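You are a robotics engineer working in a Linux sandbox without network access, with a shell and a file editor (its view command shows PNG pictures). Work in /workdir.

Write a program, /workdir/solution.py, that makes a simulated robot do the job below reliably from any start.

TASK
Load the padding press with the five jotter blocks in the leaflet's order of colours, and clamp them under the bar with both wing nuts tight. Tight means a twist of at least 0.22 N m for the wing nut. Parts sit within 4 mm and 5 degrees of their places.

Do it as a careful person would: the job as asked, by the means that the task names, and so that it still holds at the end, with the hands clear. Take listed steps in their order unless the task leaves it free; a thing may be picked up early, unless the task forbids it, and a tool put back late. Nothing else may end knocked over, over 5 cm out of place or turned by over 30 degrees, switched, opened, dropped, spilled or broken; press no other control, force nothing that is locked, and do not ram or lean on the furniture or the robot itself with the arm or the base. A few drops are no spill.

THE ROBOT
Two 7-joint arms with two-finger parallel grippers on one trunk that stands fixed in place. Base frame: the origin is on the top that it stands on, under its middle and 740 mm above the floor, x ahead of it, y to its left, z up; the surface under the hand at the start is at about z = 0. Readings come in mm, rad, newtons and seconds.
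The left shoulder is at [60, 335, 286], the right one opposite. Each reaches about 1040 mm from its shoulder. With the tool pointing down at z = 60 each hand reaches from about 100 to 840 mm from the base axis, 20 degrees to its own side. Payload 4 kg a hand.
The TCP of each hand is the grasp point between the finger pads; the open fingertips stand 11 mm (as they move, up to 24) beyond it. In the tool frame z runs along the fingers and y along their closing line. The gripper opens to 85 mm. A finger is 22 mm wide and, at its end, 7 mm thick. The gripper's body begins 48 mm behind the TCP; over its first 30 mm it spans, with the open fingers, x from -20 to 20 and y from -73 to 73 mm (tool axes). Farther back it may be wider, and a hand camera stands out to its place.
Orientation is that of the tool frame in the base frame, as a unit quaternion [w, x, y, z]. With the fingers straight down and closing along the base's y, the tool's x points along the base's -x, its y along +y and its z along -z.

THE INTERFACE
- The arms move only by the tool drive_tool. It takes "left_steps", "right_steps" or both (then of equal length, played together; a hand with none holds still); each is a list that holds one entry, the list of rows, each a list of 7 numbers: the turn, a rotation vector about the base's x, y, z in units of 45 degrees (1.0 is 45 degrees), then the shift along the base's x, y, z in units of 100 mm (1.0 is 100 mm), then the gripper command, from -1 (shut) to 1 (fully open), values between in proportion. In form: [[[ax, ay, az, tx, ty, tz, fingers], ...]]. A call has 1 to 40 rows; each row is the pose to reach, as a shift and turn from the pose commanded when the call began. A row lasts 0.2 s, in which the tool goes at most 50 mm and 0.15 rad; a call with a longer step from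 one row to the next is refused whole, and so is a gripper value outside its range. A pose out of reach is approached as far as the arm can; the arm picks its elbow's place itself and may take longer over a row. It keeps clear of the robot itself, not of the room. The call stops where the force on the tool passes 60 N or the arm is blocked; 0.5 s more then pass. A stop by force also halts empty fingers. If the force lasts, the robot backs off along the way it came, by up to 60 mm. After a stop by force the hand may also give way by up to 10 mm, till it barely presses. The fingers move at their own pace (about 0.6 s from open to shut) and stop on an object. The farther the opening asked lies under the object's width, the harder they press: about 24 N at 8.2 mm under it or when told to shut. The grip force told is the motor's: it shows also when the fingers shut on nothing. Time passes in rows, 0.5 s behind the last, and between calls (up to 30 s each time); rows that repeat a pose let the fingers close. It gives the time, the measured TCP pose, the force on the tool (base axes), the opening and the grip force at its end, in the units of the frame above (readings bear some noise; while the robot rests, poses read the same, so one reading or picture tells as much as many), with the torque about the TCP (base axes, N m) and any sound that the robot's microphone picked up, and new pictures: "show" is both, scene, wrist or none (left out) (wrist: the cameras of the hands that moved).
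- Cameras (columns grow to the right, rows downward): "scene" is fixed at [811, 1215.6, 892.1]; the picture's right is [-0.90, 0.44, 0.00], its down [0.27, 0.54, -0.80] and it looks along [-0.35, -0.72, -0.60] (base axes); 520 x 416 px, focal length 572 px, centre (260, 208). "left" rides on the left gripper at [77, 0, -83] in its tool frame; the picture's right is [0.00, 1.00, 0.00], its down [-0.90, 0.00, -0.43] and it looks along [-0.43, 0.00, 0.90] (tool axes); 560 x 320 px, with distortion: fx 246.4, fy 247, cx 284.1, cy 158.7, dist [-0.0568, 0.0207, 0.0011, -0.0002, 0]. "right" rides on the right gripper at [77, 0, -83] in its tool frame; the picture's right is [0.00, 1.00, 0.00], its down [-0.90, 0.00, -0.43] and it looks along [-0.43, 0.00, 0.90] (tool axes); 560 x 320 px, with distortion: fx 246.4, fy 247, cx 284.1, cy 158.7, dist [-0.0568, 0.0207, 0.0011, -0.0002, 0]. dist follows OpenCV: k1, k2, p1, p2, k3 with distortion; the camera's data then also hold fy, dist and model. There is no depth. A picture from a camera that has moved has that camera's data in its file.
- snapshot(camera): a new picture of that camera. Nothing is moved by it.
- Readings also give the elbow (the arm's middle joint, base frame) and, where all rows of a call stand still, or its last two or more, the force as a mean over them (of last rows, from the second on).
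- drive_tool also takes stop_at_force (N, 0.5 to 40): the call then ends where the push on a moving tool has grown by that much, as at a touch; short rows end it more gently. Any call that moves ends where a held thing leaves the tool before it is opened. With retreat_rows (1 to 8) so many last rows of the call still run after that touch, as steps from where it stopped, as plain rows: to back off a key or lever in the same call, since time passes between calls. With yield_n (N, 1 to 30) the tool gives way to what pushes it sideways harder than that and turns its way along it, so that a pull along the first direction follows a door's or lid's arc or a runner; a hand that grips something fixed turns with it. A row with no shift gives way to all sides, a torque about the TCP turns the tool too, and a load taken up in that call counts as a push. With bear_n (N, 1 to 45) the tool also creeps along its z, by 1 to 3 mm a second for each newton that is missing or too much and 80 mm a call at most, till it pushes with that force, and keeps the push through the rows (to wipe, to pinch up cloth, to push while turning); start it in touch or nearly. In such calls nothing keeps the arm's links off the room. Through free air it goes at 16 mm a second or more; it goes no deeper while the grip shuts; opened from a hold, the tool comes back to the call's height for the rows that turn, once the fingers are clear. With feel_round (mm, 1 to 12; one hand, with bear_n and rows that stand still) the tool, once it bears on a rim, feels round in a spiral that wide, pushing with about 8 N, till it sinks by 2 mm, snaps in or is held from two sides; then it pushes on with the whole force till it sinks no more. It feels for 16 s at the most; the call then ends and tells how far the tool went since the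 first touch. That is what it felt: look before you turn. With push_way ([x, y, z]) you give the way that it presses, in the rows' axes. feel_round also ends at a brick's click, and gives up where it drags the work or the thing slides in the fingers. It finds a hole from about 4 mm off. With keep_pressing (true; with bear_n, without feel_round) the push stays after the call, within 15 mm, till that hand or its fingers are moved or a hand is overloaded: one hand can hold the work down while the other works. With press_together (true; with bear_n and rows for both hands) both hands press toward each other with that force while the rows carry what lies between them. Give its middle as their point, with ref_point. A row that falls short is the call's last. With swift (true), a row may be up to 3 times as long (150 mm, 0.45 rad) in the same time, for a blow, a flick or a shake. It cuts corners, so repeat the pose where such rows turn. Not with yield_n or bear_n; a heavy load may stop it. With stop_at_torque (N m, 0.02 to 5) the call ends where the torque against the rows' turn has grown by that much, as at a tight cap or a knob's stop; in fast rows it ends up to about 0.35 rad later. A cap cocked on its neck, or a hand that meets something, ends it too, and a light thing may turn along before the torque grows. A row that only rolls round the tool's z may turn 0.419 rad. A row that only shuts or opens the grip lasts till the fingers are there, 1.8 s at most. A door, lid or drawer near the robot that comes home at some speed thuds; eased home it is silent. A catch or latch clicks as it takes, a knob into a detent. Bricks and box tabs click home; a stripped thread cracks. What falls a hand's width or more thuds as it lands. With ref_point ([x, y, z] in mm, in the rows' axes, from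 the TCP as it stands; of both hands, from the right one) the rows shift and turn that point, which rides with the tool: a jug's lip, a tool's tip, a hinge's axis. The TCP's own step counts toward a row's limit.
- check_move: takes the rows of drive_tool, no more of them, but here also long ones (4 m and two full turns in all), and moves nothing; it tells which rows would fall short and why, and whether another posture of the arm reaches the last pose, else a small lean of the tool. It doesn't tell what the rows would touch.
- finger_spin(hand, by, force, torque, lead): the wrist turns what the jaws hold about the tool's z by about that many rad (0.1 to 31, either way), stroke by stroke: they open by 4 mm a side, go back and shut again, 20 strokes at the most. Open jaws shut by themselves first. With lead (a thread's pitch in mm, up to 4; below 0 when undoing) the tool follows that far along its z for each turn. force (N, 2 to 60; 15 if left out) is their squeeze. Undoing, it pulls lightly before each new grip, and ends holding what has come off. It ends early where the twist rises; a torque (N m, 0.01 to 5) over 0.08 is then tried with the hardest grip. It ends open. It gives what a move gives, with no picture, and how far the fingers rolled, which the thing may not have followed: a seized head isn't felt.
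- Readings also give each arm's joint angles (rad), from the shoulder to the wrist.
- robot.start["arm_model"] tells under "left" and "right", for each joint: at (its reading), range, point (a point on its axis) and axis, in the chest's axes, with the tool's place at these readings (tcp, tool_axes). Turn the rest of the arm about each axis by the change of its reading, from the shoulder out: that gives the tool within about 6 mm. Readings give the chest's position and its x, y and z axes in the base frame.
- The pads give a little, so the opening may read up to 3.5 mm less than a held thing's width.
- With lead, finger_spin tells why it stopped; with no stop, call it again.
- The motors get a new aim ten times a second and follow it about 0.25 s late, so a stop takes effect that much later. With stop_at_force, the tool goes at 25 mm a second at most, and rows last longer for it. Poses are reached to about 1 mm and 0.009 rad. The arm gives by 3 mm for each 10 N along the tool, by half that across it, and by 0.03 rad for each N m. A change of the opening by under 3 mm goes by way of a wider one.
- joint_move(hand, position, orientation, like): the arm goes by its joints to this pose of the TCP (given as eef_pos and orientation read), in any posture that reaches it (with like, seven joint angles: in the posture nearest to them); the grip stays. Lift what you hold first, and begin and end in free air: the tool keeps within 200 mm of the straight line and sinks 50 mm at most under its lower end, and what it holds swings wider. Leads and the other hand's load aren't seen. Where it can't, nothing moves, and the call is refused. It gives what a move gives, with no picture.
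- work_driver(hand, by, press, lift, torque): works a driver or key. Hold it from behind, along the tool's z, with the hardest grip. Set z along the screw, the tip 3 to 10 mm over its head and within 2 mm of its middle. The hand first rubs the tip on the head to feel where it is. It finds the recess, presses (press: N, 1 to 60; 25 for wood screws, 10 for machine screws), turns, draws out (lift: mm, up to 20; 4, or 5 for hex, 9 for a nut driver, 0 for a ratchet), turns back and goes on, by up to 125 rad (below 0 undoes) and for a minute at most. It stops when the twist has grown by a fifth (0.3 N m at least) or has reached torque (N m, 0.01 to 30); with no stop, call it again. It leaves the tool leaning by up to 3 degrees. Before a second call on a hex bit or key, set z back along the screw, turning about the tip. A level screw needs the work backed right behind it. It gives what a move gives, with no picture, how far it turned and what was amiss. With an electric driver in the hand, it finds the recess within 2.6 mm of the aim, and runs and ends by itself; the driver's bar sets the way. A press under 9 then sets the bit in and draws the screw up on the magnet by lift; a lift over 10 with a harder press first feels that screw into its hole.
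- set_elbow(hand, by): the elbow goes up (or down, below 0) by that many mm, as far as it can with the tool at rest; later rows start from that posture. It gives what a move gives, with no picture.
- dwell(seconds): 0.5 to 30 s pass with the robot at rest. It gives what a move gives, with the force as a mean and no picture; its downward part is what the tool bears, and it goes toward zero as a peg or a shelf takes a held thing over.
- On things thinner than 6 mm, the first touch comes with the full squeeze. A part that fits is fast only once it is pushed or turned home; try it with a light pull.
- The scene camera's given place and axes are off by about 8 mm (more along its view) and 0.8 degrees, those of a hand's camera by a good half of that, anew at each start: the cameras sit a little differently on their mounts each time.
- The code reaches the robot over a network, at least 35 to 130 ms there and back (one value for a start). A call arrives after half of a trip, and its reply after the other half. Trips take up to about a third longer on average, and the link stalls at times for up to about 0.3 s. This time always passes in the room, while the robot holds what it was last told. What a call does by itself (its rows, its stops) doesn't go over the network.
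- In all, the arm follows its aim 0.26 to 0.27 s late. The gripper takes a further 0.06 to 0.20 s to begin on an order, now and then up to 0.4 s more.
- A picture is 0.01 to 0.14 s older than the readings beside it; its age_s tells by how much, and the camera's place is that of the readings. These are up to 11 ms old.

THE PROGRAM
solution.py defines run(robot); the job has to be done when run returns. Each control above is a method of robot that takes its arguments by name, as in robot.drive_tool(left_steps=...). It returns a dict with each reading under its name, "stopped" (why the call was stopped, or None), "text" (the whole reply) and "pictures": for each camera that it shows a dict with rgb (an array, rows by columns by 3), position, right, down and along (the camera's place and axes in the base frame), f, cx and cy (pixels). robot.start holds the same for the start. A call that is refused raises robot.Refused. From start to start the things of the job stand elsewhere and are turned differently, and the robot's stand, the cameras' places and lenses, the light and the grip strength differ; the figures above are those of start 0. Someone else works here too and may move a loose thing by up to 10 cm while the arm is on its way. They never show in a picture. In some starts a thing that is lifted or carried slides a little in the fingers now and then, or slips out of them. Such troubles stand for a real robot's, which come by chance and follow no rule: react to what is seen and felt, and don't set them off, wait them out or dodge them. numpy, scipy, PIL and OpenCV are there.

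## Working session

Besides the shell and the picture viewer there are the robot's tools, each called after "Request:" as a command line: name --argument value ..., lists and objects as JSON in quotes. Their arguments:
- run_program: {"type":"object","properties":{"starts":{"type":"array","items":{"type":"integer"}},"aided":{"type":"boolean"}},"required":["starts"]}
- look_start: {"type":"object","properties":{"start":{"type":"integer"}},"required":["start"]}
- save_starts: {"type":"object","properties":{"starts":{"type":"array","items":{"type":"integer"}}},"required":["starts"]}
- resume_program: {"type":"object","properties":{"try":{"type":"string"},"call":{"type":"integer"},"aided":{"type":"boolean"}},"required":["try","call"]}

Start 0 reads:
time: 0.0
left_eef_pos: [415.8, 511.1, 400.4]
left_orientation: [0.0, 0.0, 1.0, 0.0]
left_ft_force: [0.1, 0.2, 0.3]
left_moment: [0.01, 0.05, -0.03]
left_grip_width: 85.3
left_grip_force: 0.0
left_joint angles: [0.035, 0.222, 0.677, 1.347, -0.138, 1.62, -2.519]
left_elbow: [157.0, 333.3, 695.6]
right_eef_pos: [371.0, 61.7, 272.1]
right_orientation: [0.0, 0.0, 1.0, 0.0]
right_ft_force: [-0.2, 0.2, -0.2]
right_moment: [0.03, 0.03, 0.0]
right_grip_width: 85.1
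right_grip_force: 0.1
right_joint angles: [0.897, 0.482, 0.002, 1.335, 0.0, 1.325, 2.246]
right_elbow: [184.7, -181.9, 658.3]
chest position: [-0.2, 0.0, 285.8]
chest axes: [[1.0, 0.0, 0.0], [0.0, 1.0, 0.0], [0.0, 0.0, 1.0]]
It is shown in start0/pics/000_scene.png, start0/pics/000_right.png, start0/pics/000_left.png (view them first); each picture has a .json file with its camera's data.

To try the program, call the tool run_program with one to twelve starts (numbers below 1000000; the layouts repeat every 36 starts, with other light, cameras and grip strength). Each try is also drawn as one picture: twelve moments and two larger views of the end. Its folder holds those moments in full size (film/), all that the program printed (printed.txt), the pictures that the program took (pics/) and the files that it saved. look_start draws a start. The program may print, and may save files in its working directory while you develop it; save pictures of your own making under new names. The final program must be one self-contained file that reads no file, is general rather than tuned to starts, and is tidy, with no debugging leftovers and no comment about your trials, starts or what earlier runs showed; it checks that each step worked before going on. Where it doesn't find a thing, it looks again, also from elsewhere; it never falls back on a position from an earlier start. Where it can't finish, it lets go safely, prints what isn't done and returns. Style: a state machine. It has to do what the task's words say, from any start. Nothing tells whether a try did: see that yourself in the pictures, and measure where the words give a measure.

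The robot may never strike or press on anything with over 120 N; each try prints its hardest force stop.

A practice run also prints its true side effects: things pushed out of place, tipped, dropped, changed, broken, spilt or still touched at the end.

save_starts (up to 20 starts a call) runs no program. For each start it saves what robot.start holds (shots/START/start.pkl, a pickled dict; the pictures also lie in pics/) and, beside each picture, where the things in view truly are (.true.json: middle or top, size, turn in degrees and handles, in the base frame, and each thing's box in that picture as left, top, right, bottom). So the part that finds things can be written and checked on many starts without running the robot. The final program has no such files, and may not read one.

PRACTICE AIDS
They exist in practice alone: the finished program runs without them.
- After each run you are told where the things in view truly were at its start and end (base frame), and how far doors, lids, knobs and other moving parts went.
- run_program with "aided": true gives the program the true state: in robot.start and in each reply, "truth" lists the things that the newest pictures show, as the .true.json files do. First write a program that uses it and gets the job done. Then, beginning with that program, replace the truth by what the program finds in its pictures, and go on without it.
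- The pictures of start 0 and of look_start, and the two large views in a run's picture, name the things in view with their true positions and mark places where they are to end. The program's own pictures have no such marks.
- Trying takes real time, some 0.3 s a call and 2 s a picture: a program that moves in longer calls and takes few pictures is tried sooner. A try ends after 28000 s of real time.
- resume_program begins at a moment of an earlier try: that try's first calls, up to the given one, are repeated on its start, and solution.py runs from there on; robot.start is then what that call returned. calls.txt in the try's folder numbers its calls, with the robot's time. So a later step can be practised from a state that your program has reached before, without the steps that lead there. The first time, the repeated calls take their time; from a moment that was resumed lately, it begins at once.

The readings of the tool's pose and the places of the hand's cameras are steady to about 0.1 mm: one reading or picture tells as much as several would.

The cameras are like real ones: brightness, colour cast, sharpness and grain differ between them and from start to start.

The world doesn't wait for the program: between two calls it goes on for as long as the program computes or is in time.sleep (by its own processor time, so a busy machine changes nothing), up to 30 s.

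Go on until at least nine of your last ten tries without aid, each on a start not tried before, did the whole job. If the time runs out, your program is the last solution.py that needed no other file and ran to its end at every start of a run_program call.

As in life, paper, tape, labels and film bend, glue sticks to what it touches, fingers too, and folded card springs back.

```bash
cd /workdir && ls -laR . | head -50 && cat start0/pics/*.json && nproc && free -g && python3 -c "import cv2, scipy, numpy; print(cv2.__version__, scipy.__version__, numpy.__version__)"
```

```text
.:
total 16
drwxr-xr-x  4 agent agent 4096 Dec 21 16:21 .
drwxr-xr-x 22 root  root  4096 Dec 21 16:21 ..
drwxr-xr-x  2 agent agent 4096 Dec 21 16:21 pics
drwxr-xr-x  3 agent agent 4096 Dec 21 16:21 start0

./pics:
total 8
drwxr-xr-x 2 agent agent 4096 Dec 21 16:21 .
drwxr-xr-x 4 agent agent 4096 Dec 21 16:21 ..

./start0:
total 12
drwxr-xr-x 3 agent agent 4096 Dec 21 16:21 .
drwxr-xr-x 4 agent agent 4096 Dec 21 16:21 ..
drwxr-xr-x 2 agent agent 4096 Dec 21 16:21 pics

./start0/pics:
total 860
drwxr-xr-x 2 agent agent   4096 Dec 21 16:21 .
drwxr-xr-x 3 agent agent   4096 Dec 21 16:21 ..
-rw-r--r-- 1 agent agent    269 Jan  1  1970 000_left.json
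-rw-r--r-- 1 agent agent 268676 Jan  1  1970 000_left.png
-rw-r--r-- 1 agent agent    270 Jan  1  1970 000_right.json
-rw-r--r-- 1 agent agent 270633 Jan  1  1970 000_right.png
-rw-r--r-- 1 agent agent    196 Jan  1  1970 000_scene.json
-rw-r--r-- 1 agent agent 314814 Jan  1  1970 000_scene.png
{"position": [338.2, 511.6, 483.3], "right": [0.0002, 1.0, 0.0018], "down": [0.9024, -0.0009, 0.431], "along": [0.431, 0.0016, -0.9024], "f": 246.4, "cx": 284.1, "cy": 158.7, "fy": 247.0, "dist": [-0.0568, 0.0207, 0.0011, -0.0002, 0], "model": "radial", "age_s": 0.043}{"position": [296.0, 61.6, 354.9], "right": [0.0001, 1.0, 0.0016], "down": [0.9025, -0.0008, 0.4307], "along": [0.4307, 0.0013, -0.9025], "f": 246.4, "cx": 284.1, "cy": 158.7, "fy": 247.0, "dist": [-0.0568, 0.0207, 0.0011, -0.0002, 0], "model": "radial", "age_s": 0.025}{"position": [811.0, 1215.6, 892.1], "right": [-0.8976, 0.4407, 0.0], "down": [0.2663, 0.5423, -0.7968], "along": [-0.3512, -0.7153, -0.6042], "f": 571.5, "cx": 260.0, "cy": 208.0, "age_s": 0.096}2
               total        used        free      shared  buff/cache   available
Mem:               3           0           3           0           0           3
Swap:              0           0           0
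4.12.0 1.16.1 2.3.5
```

View /workdir/start0/pics/000_scene.png

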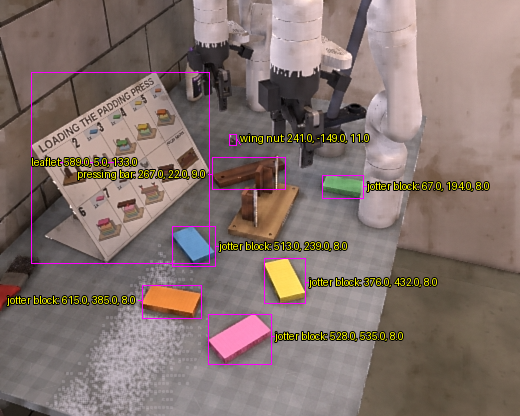

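View /workdir/start0/pics/000_right.png

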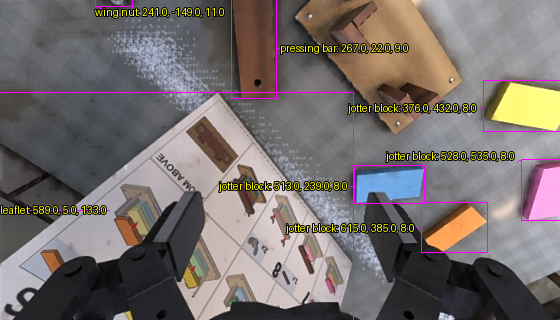

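View /workdir/start0/pics/000_left.png

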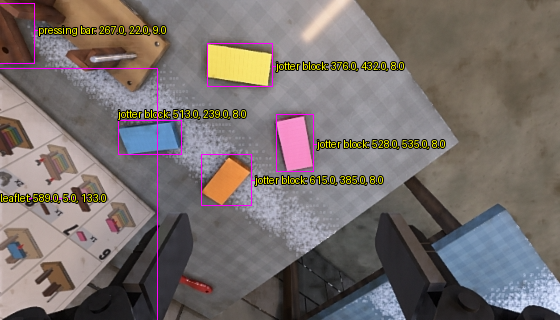

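Request:
save_starts --starts '[0,1,2,3,4,5,6,7,8,9,10,11,12,13,14,15,16,17,18,19]'

```text
shots/0: start.pkl, pics/000_scene.true.json, pics/000_right.true.json, pics/000_left.true.json
shots/1: start.pkl, pics/000_scene.true.json, pics/000_right.true.json, pics/000_left.true.json
shots/2: start.pkl, pics/000_scene.true.json, pics/000_right.true.json, pics/000_left.true.json
shots/3: start.pkl, pics/000_scene.true.json, pics/000_right.true.json, pics/000_left.true.json
shots/4: start.pkl, pics/000_scene.true.json, pics/000_right.true.json, pics/000_left.true.json
shots/5: start.pkl, pics/000_scene.true.json, pics/000_right.true.json, pics/000_left.true.json
shots/6: start.pkl, pics/000_scene.true.json, pics/000_right.true.json, pics/000_left.true.json
shots/7: start.pkl, pics/000_scene.true.json, pics/000_right.true.json, pics/000_left.true.json
shots/8: start.pkl, pics/000_scene.true.json, pics/000_right.true.json, pics/000_left.true.json
shots/9: start.pkl, pics/000_scene.true.json, pics/000_right.true.json, pics/000_left.true.json
shots/10: start.pkl, pics/000_scene.true.json, pics/000_right.true.json, pics/000_left.true.json
shots/11: start.pkl, pics/000_scene.true.json, pics/000_right.true.json, pics/000_left.true.json
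shots/12: start.pkl, pics/000_scene.true.json, pics/000_right.true.json, pics/000_left.true.json
shots/13: start.pkl, pics/000_scene.true.json, pics/000_right.true.json, pics/000_left.true.json
shots/14: start.pkl, pics/000_scene.true.json, pics/000_right.true.json, pics/000_left.true.json
shots/15: start.pkl, pics/000_scene.true.json, pics/000_right.true.json, pics/000_left.true.json
shots/16: start.pkl, pics/000_scene.true.json, pics/000_right.true.json, pics/000_left.true.json
shots/17: start.pkl, pics/000_scene.true.json, pics/000_right.true.json, pics/000_left.true.json
shots/18: start.pkl, pics/000_scene.true.json, pics/000_right.true.json, pics/000_left.true.json
shots/19: start.pkl, pics/000_scene.true.json, pics/000_right.true.json, pics/000_left.true.json
```

Request:
look_start --start 1

```text
time: 0.0
left_eef_pos: [440.8, 131.0, 301.3]
left_orientation: [0.0, 0.0, 1.0, 0.0]
left_ft_force: [0.7, 1.0, 0.3]
left_moment: [-0.02, 0.0, -0.01]
left_grip_width: 85.3
left_grip_force: 0.0
left_joint angles: [0.01, 0.377, -0.677, 1.499, 0.239, 1.349, 2.436]
left_elbow: [211.8, 336.5, 678.1]
right_eef_pos: [328.6, -183.1, 399.9]
right_orientation: [0.0, 0.0, 1.0, 0.0]
right_ft_force: [0.2, -0.2, 0.5]
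right_moment: [-0.02, 0.01, 0.01]
right_grip_width: 84.9
right_grip_force: 0.0
right_joint angles: [0.476, -0.019, -0.019, 1.58, 0.0, 1.581, 2.646]
right_elbow: [56.4, -337.8, 706.8]
chest position: [0.1, 0.2, 285.7]
chest axes: [[1.0, -0.0004, 0.0], [0.0004, 1.0, 0.0], [0.0, 0.0, 1.0]]
pictures: runs/002_start1/pics/000_scene.png, runs/002_start1/pics/000_right.png, runs/002_start1/pics/000_left.png
```

```bash
cd /workdir && ls -R shots/0 runs && for f in shots/0/pics/*.true.json; do echo $f; cat $f; echo; done; python3 -c "
import pickle
s=pickle.load(open('shots/0/start.pkl','rb'))
for k,v in s.items():
    if k=='pictures':
        for c,p in v.items():
            print(c,{a:(b if a!='rgb' else b.shape) for a,b in p.items()})
    else: print(k,repr(v))
"
```

```text
runs:
002_start1

runs/002_start1:
pics

runs/002_start1/pics:
000_left.json
000_left.png
000_right.json
000_right.png
000_scene.json
000_scene.png

shots/0:
pics
start.pkl

shots/0/pics:
000_left.json
000_left.png
000_left.true.json
000_right.json
000_right.png
000_right.true.json
000_scene.json
000_scene.png
000_scene.true.json
shots/0/pics/000_left.true.json
{"time_s": 0.0, "things": [{"name": "jotter block", "centre": [513.0, 239.0, 8.0], "size": [110.0, 55.0, 16.0], "yaw": -83.0, "tilt": 0, "foot_top_z": [0.0, 16.0], "box": [118, 120, 181, 154]}, {"name": "jotter block", "centre": [67.0, 194.0, 8.0], "size": [110.0, 55.0, 16.0], "yaw": -44.0, "tilt": 0, "foot_top_z": [0.0, 16.0]}, {"name": "jotter block", "centre": [376.0, 432.0, 8.0], "size": [110.0, 55.0, 16.0], "yaw": 81.0, "tilt": 0, "foot_top_z": [0.0, 16.0], "box": [207, 43, 272, 86]}, {"name": "jotter block", "centre": [615.0, 385.0, 8.0], "size": [110.0, 55.0, 16.0], "yaw": 140.0, "tilt": 0, "foot_top_z": [0.0, 16.0], "box": [201, 154, 251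, 205]}, {"name": "jotter block", "centre": [528.0, 535.0, 8.0], "size": [110.0, 55.0, 16.0], "yaw": 12.0, "tilt": 0, "foot_top_z": [0.0, 16.0], "box": [276, 114, 313, 171]}, {"name": "pressing bar", "centre": [267.0, 22.0, 9.0], "size": [200.0, 48.0, 18.0], "yaw": -178.0, "tilt": 0, "foot_top_z": [0.0, 18.0], "box": [-3, 3, 34, 63]}, {"name": "wing nut", "centre": [241.0, -149.0, 11.0], "size": [41.0, 18.0, 22.0], "yaw": -87.0, "tilt": 0, "foot_top_z": [0.0, 22.0]}, {"name": "leaflet", "centre": [589.0, 5.0, 133.0], "size": [420.0, 193.0, 265.0], "yaw": -145.0, "tilt": 0, "foot_top_z": [0.0, 265.0], "box": [-5, 68, 157, 324]}]}
shots/0/pics/000_right.true.json
{"time_s": 0.0, "things": [{"name": "jotter block", "centre": [513.0, 239.0, 8.0], "size": [110.0, 55.0, 16.0], "yaw": -83.0, "tilt": 0, "foot_top_z": [0.0, 16.0], "box": [354, 165, 424, 203]}, {"name": "jotter block", "centre": [67.0, 194.0, 8.0], "size": [110.0, 55.0, 16.0], "yaw": -44.0, "tilt": 0, "foot_top_z": [0.0, 16.0]}, {"name": "jotter block", "centre": [376.0, 432.0, 8.0], "size": [110.0, 55.0, 16.0], "yaw": 81.0, "tilt": 0, "foot_top_z": [0.0, 16.0], "box": [483, 80, 570, 131]}, {"name": "jotter block", "centre": [615.0, 385.0, 8.0], "size": [110.0, 55.0, 16.0], "yaw": 140.0, "tilt": 0, "foot_top_z": [0.0, 16.0], "box": [421, 202, 487, 252]}, {"name": "jotter block", "centre": [528.0, 535.0, 8.0], "size": [110.0, 55.0, 16.0], "yaw": 12.0, "tilt": 0, "foot_top_z": [0.0, 16.0], "box": [521, 159, 570, 220]}, {"name": "pressing bar", "centre": [267.0, 22.0, 9.0], "size": [200.0, 48.0, 18.0], "yaw": -178.0, "tilt": 0, "foot_top_z": [0.0, 18.0], "box": [231, -7, 276, 98]}, {"name": "wing nut", "centre": [241.0, -149.0, 11.0], "size": [41.0, 18.0, 22.0], "yaw": -87.0, "tilt": 0, "foot_top_z": [0.0, 22.0], "box":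 [95, -5, 132, 6]}, {"name": "leaflet", "centre": [589.0, 5.0, 133.0], "size": [420.0, 193.0, 265.0], "yaw": -145.0, "tilt": 0, "foot_top_z": [0.0, 265.0], "box": [-5, 92, 353, 324]}]}
shots/0/pics/000_scene.true.json
{"time_s": 0.0, "things": [{"name": "jotter block", "centre": [513.0, 239.0, 8.0], "size": [110.0, 55.0, 16.0], "yaw": -83.0, "tilt": 0, "foot_top_z": [0.0, 16.0], "box": [172, 226, 215, 266]}, {"name": "jotter block", "centre": [67.0, 194.0, 8.0], "size": [110.0, 55.0, 16.0], "yaw": -44.0, "tilt": 0, "foot_top_z": [0.0, 16.0], "box": [322, 175, 363, 198]}, {"name": "jotter block", "centre": [376.0, 432.0, 8.0], "size": [110.0, 55.0, 16.0], "yaw": 81.0, "tilt": 0, "foot_top_z": [0.0, 16.0], "box": [264, 258, 305, 303]}, {"name": "jotter block", "centre": [615.0, 385.0, 8.0], "size": [110.0, 55.0, 16.0], "yaw": 140.0, "tilt": 0, "foot_top_z": [0.0, 16.0], "box": [142, 285, 201, 318]}, {"name": "jotter block", "centre": [528.0, 535.0, 8.0], "size": [110.0, 55.0, 16.0], "yaw": 12.0, "tilt": 0, "foot_top_z": [0.0, 16.0], "box": [208, 314, 271, 364]}, {"name": "pressing bar", "centre": [267.0, 22.0, 9.0], "size": [200.0, 48.0, 18.0], "yaw": -178.0, "tilt": 0, "foot_top_z": [0.0, 18.0], "box": [212, 157, 285, 189]}, {"name": "wing nut", "centre": [241.0, -149.0, 11.0], "size": [41.0, 18.0, 22.0], "yaw": -87.0, "tilt": 0, "foot_top_z": [0.0, 22.0], "box": [229, 134, 236, 145]}, {"name": "leaflet", "centre": [589.0, 5.0, 133.0], "size": [420.0, 193.0, 265.0], "yaw": -145.0, "tilt": 0, "foot_top_z": [0.0, 265.0], "box": [31, 72, 209, 263]}]}
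stopped None
text 'time: 0.0\nleft_eef_pos: [415.8, 511.1, 400.4]\nleft_orientation: [0.0, 0.0, 1.0, 0.0]\nleft_ft_force: [0.1, 0.2, 0.3]\nleft_moment: [0.01, 0.05, -0.03]\nleft_grip_width: 85.3\nleft_grip_force: 0.0\nleft_joint angles: [0.035, 0.222, 0.677, 1.347, -0.138, 1.62, -2.519]\nleft_elbow: [157.0, 333.3, 695.6]\nright_eef_pos: [371.0, 61.7, 272.1]\nright_orientation: [0.0, 0.0, 1.0, 0.0]\nright_ft_force: [-0.2, 0.2, -0.2]\nright_moment: [0.03, 0.03, 0.0]\nright_grip_width: 85.1\nright_grip_force: 0.1\nright_joint angles: [0.897, 0.482, 0.002, 1.335, 0.0, 1.325, 2.246]\nright_elbow: [184.7, -181.9, 658.3]\nchest position: [-0.2, 0.0, 285.8]\nchest axes: [[1.0, 0.0, 0.0], [0.0, 1.0, 0.0], [0.0, 0.0, 1.0]]'
time 0.0
left_eef_pos [415.8, 511.1, 400.4]
left_orientation [0.0, 0.0, 1.0, 0.0]
left_ft_force [0.1, 0.2, 0.3]
left_moment [0.01, 0.05, -0.03]
left_grip_width 85.3
left_grip_force 0.0
left_joint angles [0.035, 0.222, 0.677, 1.347, -0.138, 1.62, -2.519]
left_elbow [157.0, 333.3, 695.6]
right_eef_pos [371.0, 61.7, 272.1]
right_orientation [0.0, 0.0, 1.0, 0.0]
right_ft_force [-0.2, 0.2, -0.2]
right_moment [0.03, 0.03, 0.0]
right_grip_width 85.1
right_grip_force 0.1
right_joint angles [0.897, 0.482, 0.002, 1.335, 0.0, 1.325, 2.246]
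right_elbow [184.7, -181.9, 658.3]
chest position [-0.2, 0.0, 285.8]
chest axes [[1.0, 0.0, 0.0], [0.0, 1.0, 0.0], [0.0, 0.0, 1.0]]
scene {'position': array([ 811. , 1215.6,  892.1]), 'right': array([-0.8976,  0.4407,  0.    ]), 'down': array([ 0.2663,  0.5423, -0.7968]), 'along': array([-0.3512, -0.7153, -0.6042]), 'f': 571.5, 'cx': 260.0, 'cy': 208.0, 'age_s': 0.096, 'rgb': (416, 520, 3)}
right {'position': array([296. ,  61.6, 354.9]), 'right': array([1.0e-04, 1.0e+00, 1.6e-03]), 'down': array([ 9.025e-01, -8.000e-04,  4.307e-01]), 'along': array([ 0.4307,  0.0013, -0.9025]), 'f': 246.4, 'cx': 284.1, 'cy': 158.7, 'fy': 247.0, 'dist': array([-0.0568,  0.0207,  0.0011, -0.0002,  0.    ]), 'model': 'radial', 'age_s': 0.025, 'rgb': (320, 560, 3)}
left {'position': array([338.2, 511.6, 483.3]), 'right': array([2.0e-04, 1.0e+00, 1.8e-03]), 'down': array([ 9.024e-01, -9.000e-04,  4.310e-01]), 'along': array([ 0.431 ,  0.0016, -0.9024]), 'f': 246.4, 'cx': 284.1, 'cy': 158.7, 'fy': 247.0, 'dist': array([-0.0568,  0.0207,  0.0011, -0.0002,  0.    ]), 'model': 'radial', 'age_s': 0.043, 'rgb': (320, 560, 3)}
arm_model {'left': {'at': [0.03578, 0.22183, 0.67771, 1.34809, -0.1384, 1.61897, -2.51851], 'range': [[-3.05433, 3.05433], [-2.19911, 2.19911], [-3.05433, 3.05433], [0.03491, 2.53073], [-3.05433, 3.05433], [-2.04204, 2.04204], [-3.05433, 3.05433]], 'point': [[60.0, 330.0, -128.3], [60.2, 335.4, 0.0], [106.7, 340.1, 205.3], [156.6, 333.3, 409.6], [329.4, 449.7, 418.8], [415.4, 511.3, 423.9], [415.6, 511.2, 256.5]], 'axis': [[0.0, 0.0, -1.0], [0.0357, 0.9994, 0.0], [0.2198, -0.0079, 0.9755], [-0.5834, 0.8004, 0.1379], [0.8111, 0.5829, 0.0484], [-0.5835, 0.8121, 0.0002], [0.0001, 0.0003, -1.0]], 'slides': [False, False, False, False, False, False, False], 'tcp': [415.6, 511.3, 114.4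], 'tool_axes': [[-1.0, 0.0001, -0.0001], [0.0001, 1.0, 0.0003], [0.0001, 0.0003, -1.0]]}, 'right': {'at': [0.89727, 0.48241, 0.00122, 1.335, -0.00052, 1.32418, 2.24537], 'range': [[-3.05433, 3.05433], [-2.19911, 2.19911], [-3.05433, 3.05433], [0.03491, 2.53073], [-3.05433, 3.05433], [-2.04204, 2.04204], [-3.05433, 3.05433]], 'point': [[60.0, -330.0, -128.3], [64.2, -333.4, 0.0], [130.1, -261.0, 186.4], [186.0, -180.8, 372.8], [307.2, -18.9, 321.9], [371.3, 61.4, 296.0], [371.1, 61.5, 128.6]], 'axis': [[0.0, 0.0, 1.0], [-0.7816, 0.6237, 0.0], [-0.2894, -0.3626, -0.8859], [-0.781, 0.6245, -0.0005], [-0.6057, -0.7573, 0.2441], [-0.7809, 0.6247, 0.0], [0.0, -0.0001, 1.0]], 'slides': [False, False, False, False, False, False, False], 'tcp': [371.1, 61.5, -13.5], 'tool_axes': [[-1.0, 0.0001, 0.0], [0.0001, 1.0, 0.0001], [0.0, 0.0001, -1.0]]}}
```

Request:
save_starts --starts '[20,21,22,23,24,25,26,27,28,29,30,31,32,33,34,35]'

```text
shots/20: start.pkl, pics/000_scene.true.json, pics/000_right.true.json, pics/000_left.true.json
shots/21: start.pkl, pics/000_scene.true.json, pics/000_right.true.json, pics/000_left.true.json
shots/22: start.pkl, pics/000_scene.true.json, pics/000_right.true.json, pics/000_left.true.json
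shots/23: start.pkl, pics/000_scene.true.json, pics/000_right.true.json, pics/000_left.true.json
shots/24: start.pkl, pics/000_scene.true.json, pics/000_right.true.json, pics/000_left.true.json
shots/25: start.pkl, pics/000_scene.true.json, pics/000_right.true.json, pics/000_left.true.json
shots/26: start.pkl, pics/000_scene.true.json, pics/000_right.true.json, pics/000_left.true.json
shots/27: start.pkl, pics/000_scene.true.json, pics/000_right.true.json, pics/000_left.true.json
shots/28: start.pkl, pics/000_scene.true.json, pics/000_right.true.json, pics/000_left.true.json
shots/29: start.pkl, pics/000_scene.true.json, pics/000_right.true.json, pics/000_left.true.json
shots/30: start.pkl, pics/000_scene.true.json, pics/000_right.true.json, pics/000_left.true.json
shots/31: start.pkl, pics/000_scene.true.json, pics/000_right.true.json, pics/000_left.true.json
shots/32: start.pkl, pics/000_scene.true.json, pics/000_right.true.json, pics/000_left.true.json
shots/33: start.pkl, pics/000_scene.true.json, pics/000_right.true.json, pics/000_left.true.json
shots/34: start.pkl, pics/000_scene.true.json, pics/000_right.true.json, pics/000_left.true.json
shots/35: start.pkl, pics/000_scene.true.json, pics/000_right.true.json, pics/000_left.true.json
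```

```bash
cd /workdir && mkdir -p tools view && cat > tools/montage.py <<'E'
import pickle, numpy as np, cv2, sys
from PIL import Image
for g in range(4):
    ims=[]
    for i in range(g*9,g*9+9):
        s=pickle.load(open(f'shots/{i}/start.pkl','rb'))
        im=s['pictures']['scene']['rgb'].copy()
        cv2.putText(im,str(i),(5,25),0,0.9,(255,255,0),2)
        ims.append(im)
    M=np.vstack([np.hstack(ims[r*3:r*3+3]) for r in range(3)])
    Image.fromarray(M).save(f'view/scene{g}.png')
E
python3 tools/montage.py; python3 - <<'E'
import json,pickle
for i in range(36):
    s=pickle.load(open(f'/workdir/shots/{i}/start.pkl','rb'))
    t=json.load(open(f'/workdir/shots/{i}/pics/000_scene.true.json'))['things']
    print(i,'L',s['left_eef_pos'],'R',s['right_eef_pos'],'cam',s['pictures']['scene']['position'], s['chest position'])
    print('    ',' | '.join(f"{x['name'][:7]} {[int(v) for v in x['centre']]} {int(x['yaw'])}" for x in t))
E
```

```text
0 L [415.8, 511.1, 400.4] R [371.0, 61.7, 272.1] cam [ 811.  1215.6  892.1] [-0.2, 0.0, 285.8]
     jotter  [513, 239, 8] -83 | jotter  [67, 194, 8] -44 | jotter  [376, 432, 8] 81 | jotter  [615, 385, 8] 140 | jotter  [528, 535, 8] 12 | pressin [267, 22, 9] -178 | wing nu [241, -149, 11] -87 | leaflet [589, 5, 133] -145
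1 L [440.8, 131.0, 301.3] R [328.6, -183.1, 399.9] cam [-255.2  773.4 1117.9] [0.1, 0.2, 285.7]
     jotter  [315, -52, 8] -78 | jotter  [-55, -239, 8] 9 | jotter  [223, 86, 8] 47 | jotter  [296, 256, 8] 115 | jotter  [43, 159, 8] 29 | pressin [218, -567, 9] -42 | wing nu [290, -203, 11] -60 | wing nu [-66, -358, 11] -51 | leaflet [514, -122, 133] -89 | paint b [605, 300, 8] -78
2 L [451.8, 85.2, 315.4] R [387.8, -247.7, 380.8] cam [-214.4  314.2  782.5] [-0.1, -0.3, 285.6]
     jotter  [278, -31, 8] -88 | jotter  [256, -633, 8] 99 | jotter  [390, -75, 8] -67 | jotter  [64, -214, 8] 12 | jotter  [390, 120, 8] -93 | pressin [178, -440, 9] 1 | wing nu [405, -181, 11] 153 | wing nu [290, -507, 11] -101 | leaflet [602, -275, 133] -78 | paint b [705, 200, 8] -78
3 L [410.9, 473.7, 349.5] R [374.5, 36.1, 318.3] cam [-157.   960.7 1107.3] [-0.1, 0.1, 285.8]
     jotter  [321, 169, 8] 96 | jotter  [380, -53, 8] 91 | jotter  [59, 206, 8] -168 | jotter  [372, 389, 8] 62 | jotter  [186, 399, 8] 18 | pressin [374, -225, 9] 51 | wing nu [165, -277, 11] -107 | wing nu [183, -346, 11] 110 | leaflet [579, -24, 133] -90 | paint b [655, 450, 8] -78
4 L [465.8, 280.5, 296.2] R [364.2, -93.5, 386.6] cam [833.1 -24.7 883.4] [0.1, 0.0, 285.9]
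     jotter  [96, -118, 8] 17 | jotter  [-112, 63, 8] -88 | jotter  [363, 142, 8] 39 | jotter  [253, -128, 8] 41 | jotter  [380, -214, 8] -152 | pressin [-188, 270, 9] -141 | wing nu [93, 252, 11] -59 | wing nu [-79, 198, 11] 84
5 L [424.7, 461.5, 385.9] R [369.8, 69.1, 401.2] cam [676.4 946.3 703.5] [0.1, 0.0, 285.9]
     jotter  [461, 383, 8] -151 | jotter  [153, -103, 8] 121 | jotter  [369, 48, 8] 85 | jotter  [662, 255, 8] 35 | jotter  [442, 532, 8] -104 | pressin [157, 262, 9] -124 | wing nu [131, 71, 11] 29 | wing nu [16, 109, 11] 41 | leaflet [518, -42, 133] -135
6 L [415.6, 469.6, 327.0] R [374.0, -41.4, 342.8] cam [ 967.7  252.6 1301.7] [0.0, 0.0, 285.7]
     jotter  [307, -45, 8] -134 | jotter  [-100, 288, 8] 162 | jotter  [298, 105, 8] -33 | jotter  [159, -135, 8] 36 | jotter  [359, -220, 8] -75 | pressin [-275, 251, 9] 129 | wing nu [7, 457, 11] -37 | wing nu [149, 339, 11] -131
7 L [345.4, 477.0, 375.9] R [375.6, 20.0, 376.7] cam [-451.1  100.6  954.1] [-0.3, -0.0, 285.7]
     jotter  [412, 177, 8] 55 | jotter  [32, 110, 8] 136 | jotter  [376, 342, 8] 155 | jotter  [604, 264, 8] 146 | jotter  [418, 533, 8] 95 | pressin [130, -126, 9] 122 | wing nu [221, 270, 11] -107 | wing nu [-133, -67, 11] -170 | leaflet [495, -46, 133] -148
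8 L [443.4, 606.1, 314.0] R [375.2, 27.7, 355.8] cam [-651.4 1054.7 1519.5] [0.1, 0.1, 285.8]
     jotter  [351, 116, 8] -118 | jotter  [109, -72, 8] -91 | jotter  [35, 213, 8] -100 | jotter  [387, 288, 8] -75 | jotter  [290, 423, 8] -106 | pressin [378, -321, 9] -121 | wing nu [125, -180, 11] 18 | wing nu [182, -322, 11] -140 | leaflet [562, 90, 133] -88 | paint b [655, 450, 8] -78
9 L [458.6, -31.6, 385.0] R [374.3, -464.9, 358.5] cam [-379.9  346.   945.5] [-0.0, -0.0, 285.9]
     jotter  [97, 94, 8] -171 | jotter  [76, -462, 8] 173 | jotter  [16, -128, 8] 129 | jotter  [323, 278, 8] 80 | jotter  [315, -3, 8] 61 | pressin [140, -623, 9] -163 | wing nu [337, -264, 11] -93 | wing nu [248, -425, 11] -165 | leaflet [539, -121, 133] -76
10 L [376.7, 449.7, 372.9] R [375.9, 13.5, 305.9] cam [-1011.1  1610.7  1482.2] [-0.0, -0.0, 285.8]
     jotter  [405, 412, 8] 174 | jotter  [151, -73, 8] -4 | jotter  [243, 469, 8] -143 | jotter  [458, 563, 8] 137 | jotter  [178, 598, 8] 92 | pressin [338, 39, 9] 59 | wing nu [121, 46, 11] 48 | wing nu [314, -154, 11] 35 | leaflet [592, 148, 133] -91
11 L [370.0, 505.9, 330.2] R [370.3, 65.6, 360.8] cam [ 841.1 1151.   965.9] [0.2, 0.1, 285.7]
     jotter  [518, 288, 8] -61 | jotter  [109, 111, 8] -47 | jotter  [327, 567, 8] -121 | jotter  [517, 554, 8] -153 | jotter  [443, 167, 8] 33 | pressin [286, 12, 9] 38 | wing nu [105, -30, 11] -83 | wing nu [-13, 86, 11] -27 | leaflet [470, -79, 133] -143
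12 L [543.1, -23.8, 314.6] R [364.7, -509.9, 343.1] cam [-547.   465.8  826.2] [0.0, -0.3, 285.7]
     jotter  [389, -230, 8] 83 | jotter  [117, -509, 8] 108 | jotter  [115, -149, 8] -138 | jotter  [224, 39, 8] 35 | jotter  [373, -24, 8] 150 | pressin [377, -444, 9] -110 | wing nu [171, -318, 11] -61 | wing nu [207, -673, 11] -29 | leaflet [585, -232, 133] -80 | paint b [705, 200, 8] -78
13 L [355.9, 122.3, 380.2] R [448.2, -307.3, 312.4] cam [-866.3  759.7 1190.8] [0.1, -0.1, 285.6]
     jotter  [394, -109, 8] -66 | jotter  [115, -617, 8] 173 | jotter  [227, 143, 8] 115 | jotter  [366, 30, 8] -107 | jotter  [19, 147, 8] -154 | pressin [226, -372, 9] 20 | wing nu [384, -234, 11] -27 | wing nu [330, -249, 11] 66 | leaflet [557, -172, 133] -90 | glue bo [655, -620, 88] -90
14 L [366.4, 86.3, 331.8] R [463.2, -284.6, 333.2] cam [-146.5 -625.6  991.2] [-0.1, -0.1, 285.8]
     jotter  [185, 101, 8] -85 | jotter  [32, -173, 8] 136 | jotter  [328, 97, 8] -144 | jotter  [277, 346, 8] -164 | jotter  [54, 171, 8] 135 | pressin [263, -355, 9] 81 | wing nu [304, -520, 11] 153 | wing nu [97, -450, 11] 6 | leaflet [553, -64, 133] -78
15 L [454.9, -67.9, 366.6] R [390.9, -603.6, 338.2] cam [-491.  1748.5  923.8] [0.0, -0.0, 285.8]
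     jotter  [389, -90, 8] 105 | jotter  [240, -420, 8] 177 | jotter  [261, -45, 8] 99 | jotter  [463, 132, 8] -169 | jotter  [136, 101, 8] -131 | pressin [410, -679, 9] -91 | wing nu [197, -507, 11] -135 | wing nu [357, -514, 11] -108 | leaflet [618, -224, 133] -100 | glue bo [705, -770, 88] -90
16 L [459.1, -22.0, 374.9] R [384.8, -522.4, 342.5] cam [-677.1 -922.7 1017.4] [0.0, -0.1, 285.8]
     jotter  [179, -25, 8] 81 | jotter  [441, -447, 8] 82 | jotter  [413, -236, 8] 113 | jotter  [390, -14, 8] -89 | jotter  [215, 224, 8] -100 | pressin [204, -493, 9] -137 | wing nu [76, -694, 11] -112 | wing nu [230, -623, 11] 71 | leaflet [624, -279, 133] -94
17 L [375.2, 441.8, 311.5] R [375.9, 13.5, 332.6] cam [-240.9 -290.9  980.8] [0.2, -0.0, 285.8]
     jotter  [178, 330, 8] -138 | jotter  [380, -140, 8] -170 | jotter  [136, 79, 8] 60 | jotter  [434, 498, 8] 118 | jotter  [253, 496, 8] 79 | pressin [407, 100, 9] -106 | wing nu [149, -235, 11] 23 | wing nu [410, -259, 11] 89 | leaflet [597, 196, 133] -93
18 L [456.1, -59.6, 402.4] R [435.6, -604.3, 297.4] cam [-421.9  454.7 1078.3] [0.1, -0.1, 285.9]
     jotter  [390, -106, 8] 35 | jotter  [174, -347, 8] 90 | jotter  [242, -36, 8] -152 | jotter  [391, 85, 8] -23 | pressin [182, -685, 9] -50 | wing nu [399, -349, 11] 63 | wing nu [327, -605, 11] 59 | leaflet [606, -218, 133] -82 | glue bo [705, -770, 88] -90
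19 L [426.5, 619.8, 323.5] R [375.9, 16.3, 369.0] cam [-324.8 -303.3 1046.1] [-0.1, -0.0, 285.8]
     jotter  [20, 189, 8] 5 | jotter  [203, -139, 8] 2 | jotter  [454, 378, 8] -80 | jotter  [207, 324, 8] -172 | jotter  [212, 426, 8] -8 | pressin [306, -313, 9] -46 | wing nu [101, -245, 11] 53 | wing nu [311, -153, 11] -158 | leaflet [545, 24, 133] -103 | paint b [655, 550, 8] -78
20 L [435.5, 519.5, 377.0] R [371.1, 62.3, 272.4] cam [-1440.9  2298.4   687.4] [-0.1, -0.1, 285.8]
     jotter  [379, 332, 8] 3 | jotter  [207, 428, 8] 50 | jotter  [472, 435, 8] -11 | jotter  [334, 222, 8] -90 | pressin [347, -268, 9] -105 | leaflet [559, 48, 133] -77 | paint b [655, 550, 8] -78
21 L [442.8, 123.7, 314.6] R [369.6, -273.5, 388.8] cam [-474.3  265.9  729.7] [-0.2, -0.1, 285.9]
     jotter  [399, 193, 8] 131 | jotter  [101, -208, 8] -77 | jotter  [168, 82, 8] -83 | jotter  [285, 51, 8] -124 | jotter  [251, 234, 8] -172 | pressin [74, -532, 9] -103 | wing nu [320, -530, 11] 18 | wing nu [246, -373, 11] 171 | leaflet [559, -160, 133] -74 | paint b [655, 250, 8] -78
22 L [415.4, 469.7, 399.1] R [376.2, 3.2, 317.5] cam [-303.9  169.2  962.8] [0.1, -0.0, 285.8]
     jotter  [591, 410, 8] 93 | jotter  [489, 320, 8] -49 | jotter  [224, 435, 8] 0 | jotter  [392, 466, 8] 87 | jotter  [482, 601, 8] -148 | pressin [156, -57, 9] -134 | wing nu [153, 214, 11] 121 | wing nu [-11, 155, 11] -25 | leaflet [496, -22, 133] -127
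23 L [430.6, 486.9, 364.6] R [376.2, 7.5, 351.7] cam [-406.8 -360.3 1167.4] [0.0, 0.1, 285.8]
     jotter  [383, 299, 8] -94 | jotter  [95, 123, 8] -163 | jotter  [368, 663, 8] 125 | jotter  [338, 483, 8] 139 | jotter  [164, 630, 8] -60 | pressin [385, 68, 9] -106 | wing nu [300, -163, 11] 14 | wing nu [241, 89, 11] 65 | leaflet [625, 255, 133] -106
24 L [491.3, 411.5, 315.2] R [455.1, -63.8, 378.4] cam [-651.2  814.5 1391.8] [-0.0, 0.1, 285.9]
     jotter  [428, 104, 8] 109 | jotter  [272, -147, 8] 73 | jotter  [148, 135, 8] 90 | jotter  [430, 315, 8] 175 | jotter  [275, 344, 8] -151 | pressin [168, -202, 9] -86 | wing nu [374, -193, 11] 53 | wing nu [268, -250, 11] 62 | leaflet [624, 198, 133] -85 | paint b [705, 600, 8] -78
25 L [380.4, 258.8, 374.2] R [458.9, -29.9, 360.0] cam [940.  955.4 981.1] [0.1, 0.0, 285.6]
     jotter  [371, -56, 8] -17 | jotter  [99, 204, 8] 96 | jotter  [518, 144, 8] 34 | jotter  [618, -7, 8] 89 | jotter  [527, 285, 8] 120 | pressin [10, -120, 9] -172 | wing nu [83, 105, 11] -119 | wing nu [-61, 74, 11] -31 | leaflet [364, -270, 133] -176
26 L [405.0, 445.8, 319.9] R [371.7, 59.4, 303.3] cam [-165.2 -373.6  934.2] [0.0, 0.1, 285.8]
     jotter  [326, 298, 8] -136 | jotter  [202, -129, 8] 51 | jotter  [91, 190, 8] -131 | jotter  [353, 422, 8] 177 | jotter  [211, 463, 8] -165 | pressin [359, -117, 9] -55 | wing nu [409, 70, 11] -171 | leaflet [581, 120, 133] -99 | paint b [655, 550, 8] -78
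27 L [410.6, 595.7, 299.8] R [375.0, 29.7, 301.2] cam [-406.4  -79.3  711.2] [0.1, -0.1, 285.7]
     jotter  [586, 295, 8] 110 | jotter  [157, 56, 8] 155 | jotter  [432, 381, 8] 153 | jotter  [660, 486, 8] -94 | jotter  [507, 598, 8] -119 | pressin [271, -8, 9] 54 | wing nu [75, -54, 11] 144 | wing nu [105, 223, 11] 109 | leaflet [515, -62, 133] -129
28 L [454.9, 414.1, 302.2] R [375.9, -13.3, 342.6] cam [ 62.7 980.6 720.5] [-0.0, 0.0, 285.8]
     jotter  [430, 161, 8] -37 | jotter  [191, -146, 8] -56 | jotter  [349, 362, 8] -133 | jotter  [308, 582, 8] -49 | jotter  [177, 378, 8] -93 | pressin [187, 75, 9] 96 | wing nu [324, -325, 11] -145 | wing nu [432, -53, 11] 86 | leaflet [611, 232, 133] -89 | paint b [705, 600, 8] -78
29 L [543.4, 12.0, 308.9] R [354.7, -292.6, 370.8] cam [ 185.1 -877.   756.2] [-0.1, 0.1, 285.7]
     jotter  [360, -62, 8] -8 | jotter  [132, -450, 8] -4 | jotter  [186, -9, 8] 65 | jotter  [406, 59, 8] 33 | jotter  [197, 118, 8] 16 | pressin [387, -461, 9] -120 | wing nu [372, -223, 11] 159 | wing nu [186, -520, 11] -101 | leaflet [604, -159, 133] -83 | paint b [705, 200, 8] -78
30 L [369.3, -72.1, 393.0] R [400.0, -507.6, 340.0] cam [-364.  -279.6 1046.4] [0.0, 0.0, 285.6]
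     jotter  [290, 11, 8] 105 | jotter  [421, -119, 8] 78 | jotter  [100, -129, 8] -46 | jotter  [144, 241, 8] 134 | jotter  [161, 82, 8] 108 | pressin [654, -392, 9] 145 | wing nu [475, -579, 11] -19 | wing nu [435, -292, 11] -12 | leaflet [544, 34, 133] -39
31 L [457.0, -50.4, 378.7] R [392.6, -512.6, 304.7] cam [-52.9 304.2 968.7] [-0.0, 0.1, 285.7]
     jotter  [340, -49, 8] 136 | jotter  [41, -460, 8] -50 | jotter  [146, -43, 8] -92 | jotter  [328, 150, 8] -105 | jotter  [126, 137, 8] -107 | pressin [377, -533, 9] 88 | wing nu [235, -675, 11] 141 | wing nu [429, -352, 11] -120 | leaflet [593, -263, 133] -91
32 L [421.2, 184.3, 327.9] R [459.5, -290.6, 353.9] cam [-158.9 -656.8  896. ] [0.0, 0.1, 285.8]
     jotter  [371, 72, 8] -45 | jotter  [201, -263, 8] 52 | jotter  [202, 137, 8] 45 | jotter  [396, 352, 8] -112 | jotter  [71, 182, 8] -76 | pressin [129, -66, 9] 81 | wing nu [189, -426, 11] 148 | wing nu [279, -397, 11] 18 | leaflet [572, -66, 133] -97 | glue bo [655, -570, 88] -90 | paint b [655, 400, 8] -78
33 L [412.8, 442.2, 307.4] R [375.6, 21.9, 365.0] cam [-263.6  810.3 1265.7] [-0.0, -0.0, 285.7]
     jotter  [287, 416, 8] -14 | jotter  [309, -85, 8] -96 | jotter  [169, 348, 8] -77 | jotter  [353, 541, 8] 137 | jotter  [188, 594, 8] -20 | pressin [352, -270, 9] 99 | wing nu [176, -183, 11] 5 | wing nu [175, 5, 11] -103 | leaflet [597, 242, 133] -90 | paint b [705, 600, 8] -78
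34 L [444.5, 507.2, 293.5] R [374.4, 38.6, 348.1] cam [-213.7 -336.   854.9] [0.2, -0.0, 285.7]
     jotter  [341, 595, 8] -80 | jotter  [174, 12, 8] -85 | jotter  [149, 236, 8] 97 | jotter  [303, 457, 8] 106 | jotter  [146, 596, 8] -154 | pressin [320, -31, 9] -126 | wing nu [79, -70, 11] -147 | wing nu [202, -165, 11] 75 | leaflet [608, 220, 133] -85 | paint b [705, 700, 8] -78
35 L [541.6, -45.0, 327.7] R [471.0, -552.9, 304.4] cam [-892.6 -282.4  919.5] [0.0, -0.1, 285.8]
     jotter  [179, -62, 8] 39 | jotter  [175, -301, 8] 119 | jotter  [47, -189, 8] -102 | jotter  [174, 189, 8] 101 | jotter  [146, 24, 8] -134 | pressin [604, -362, 9] -136 | wing nu [399, -526, 11] 165 | wing nu [377, -413, 11] 178 | leaflet [449, -58, 133] -44
```

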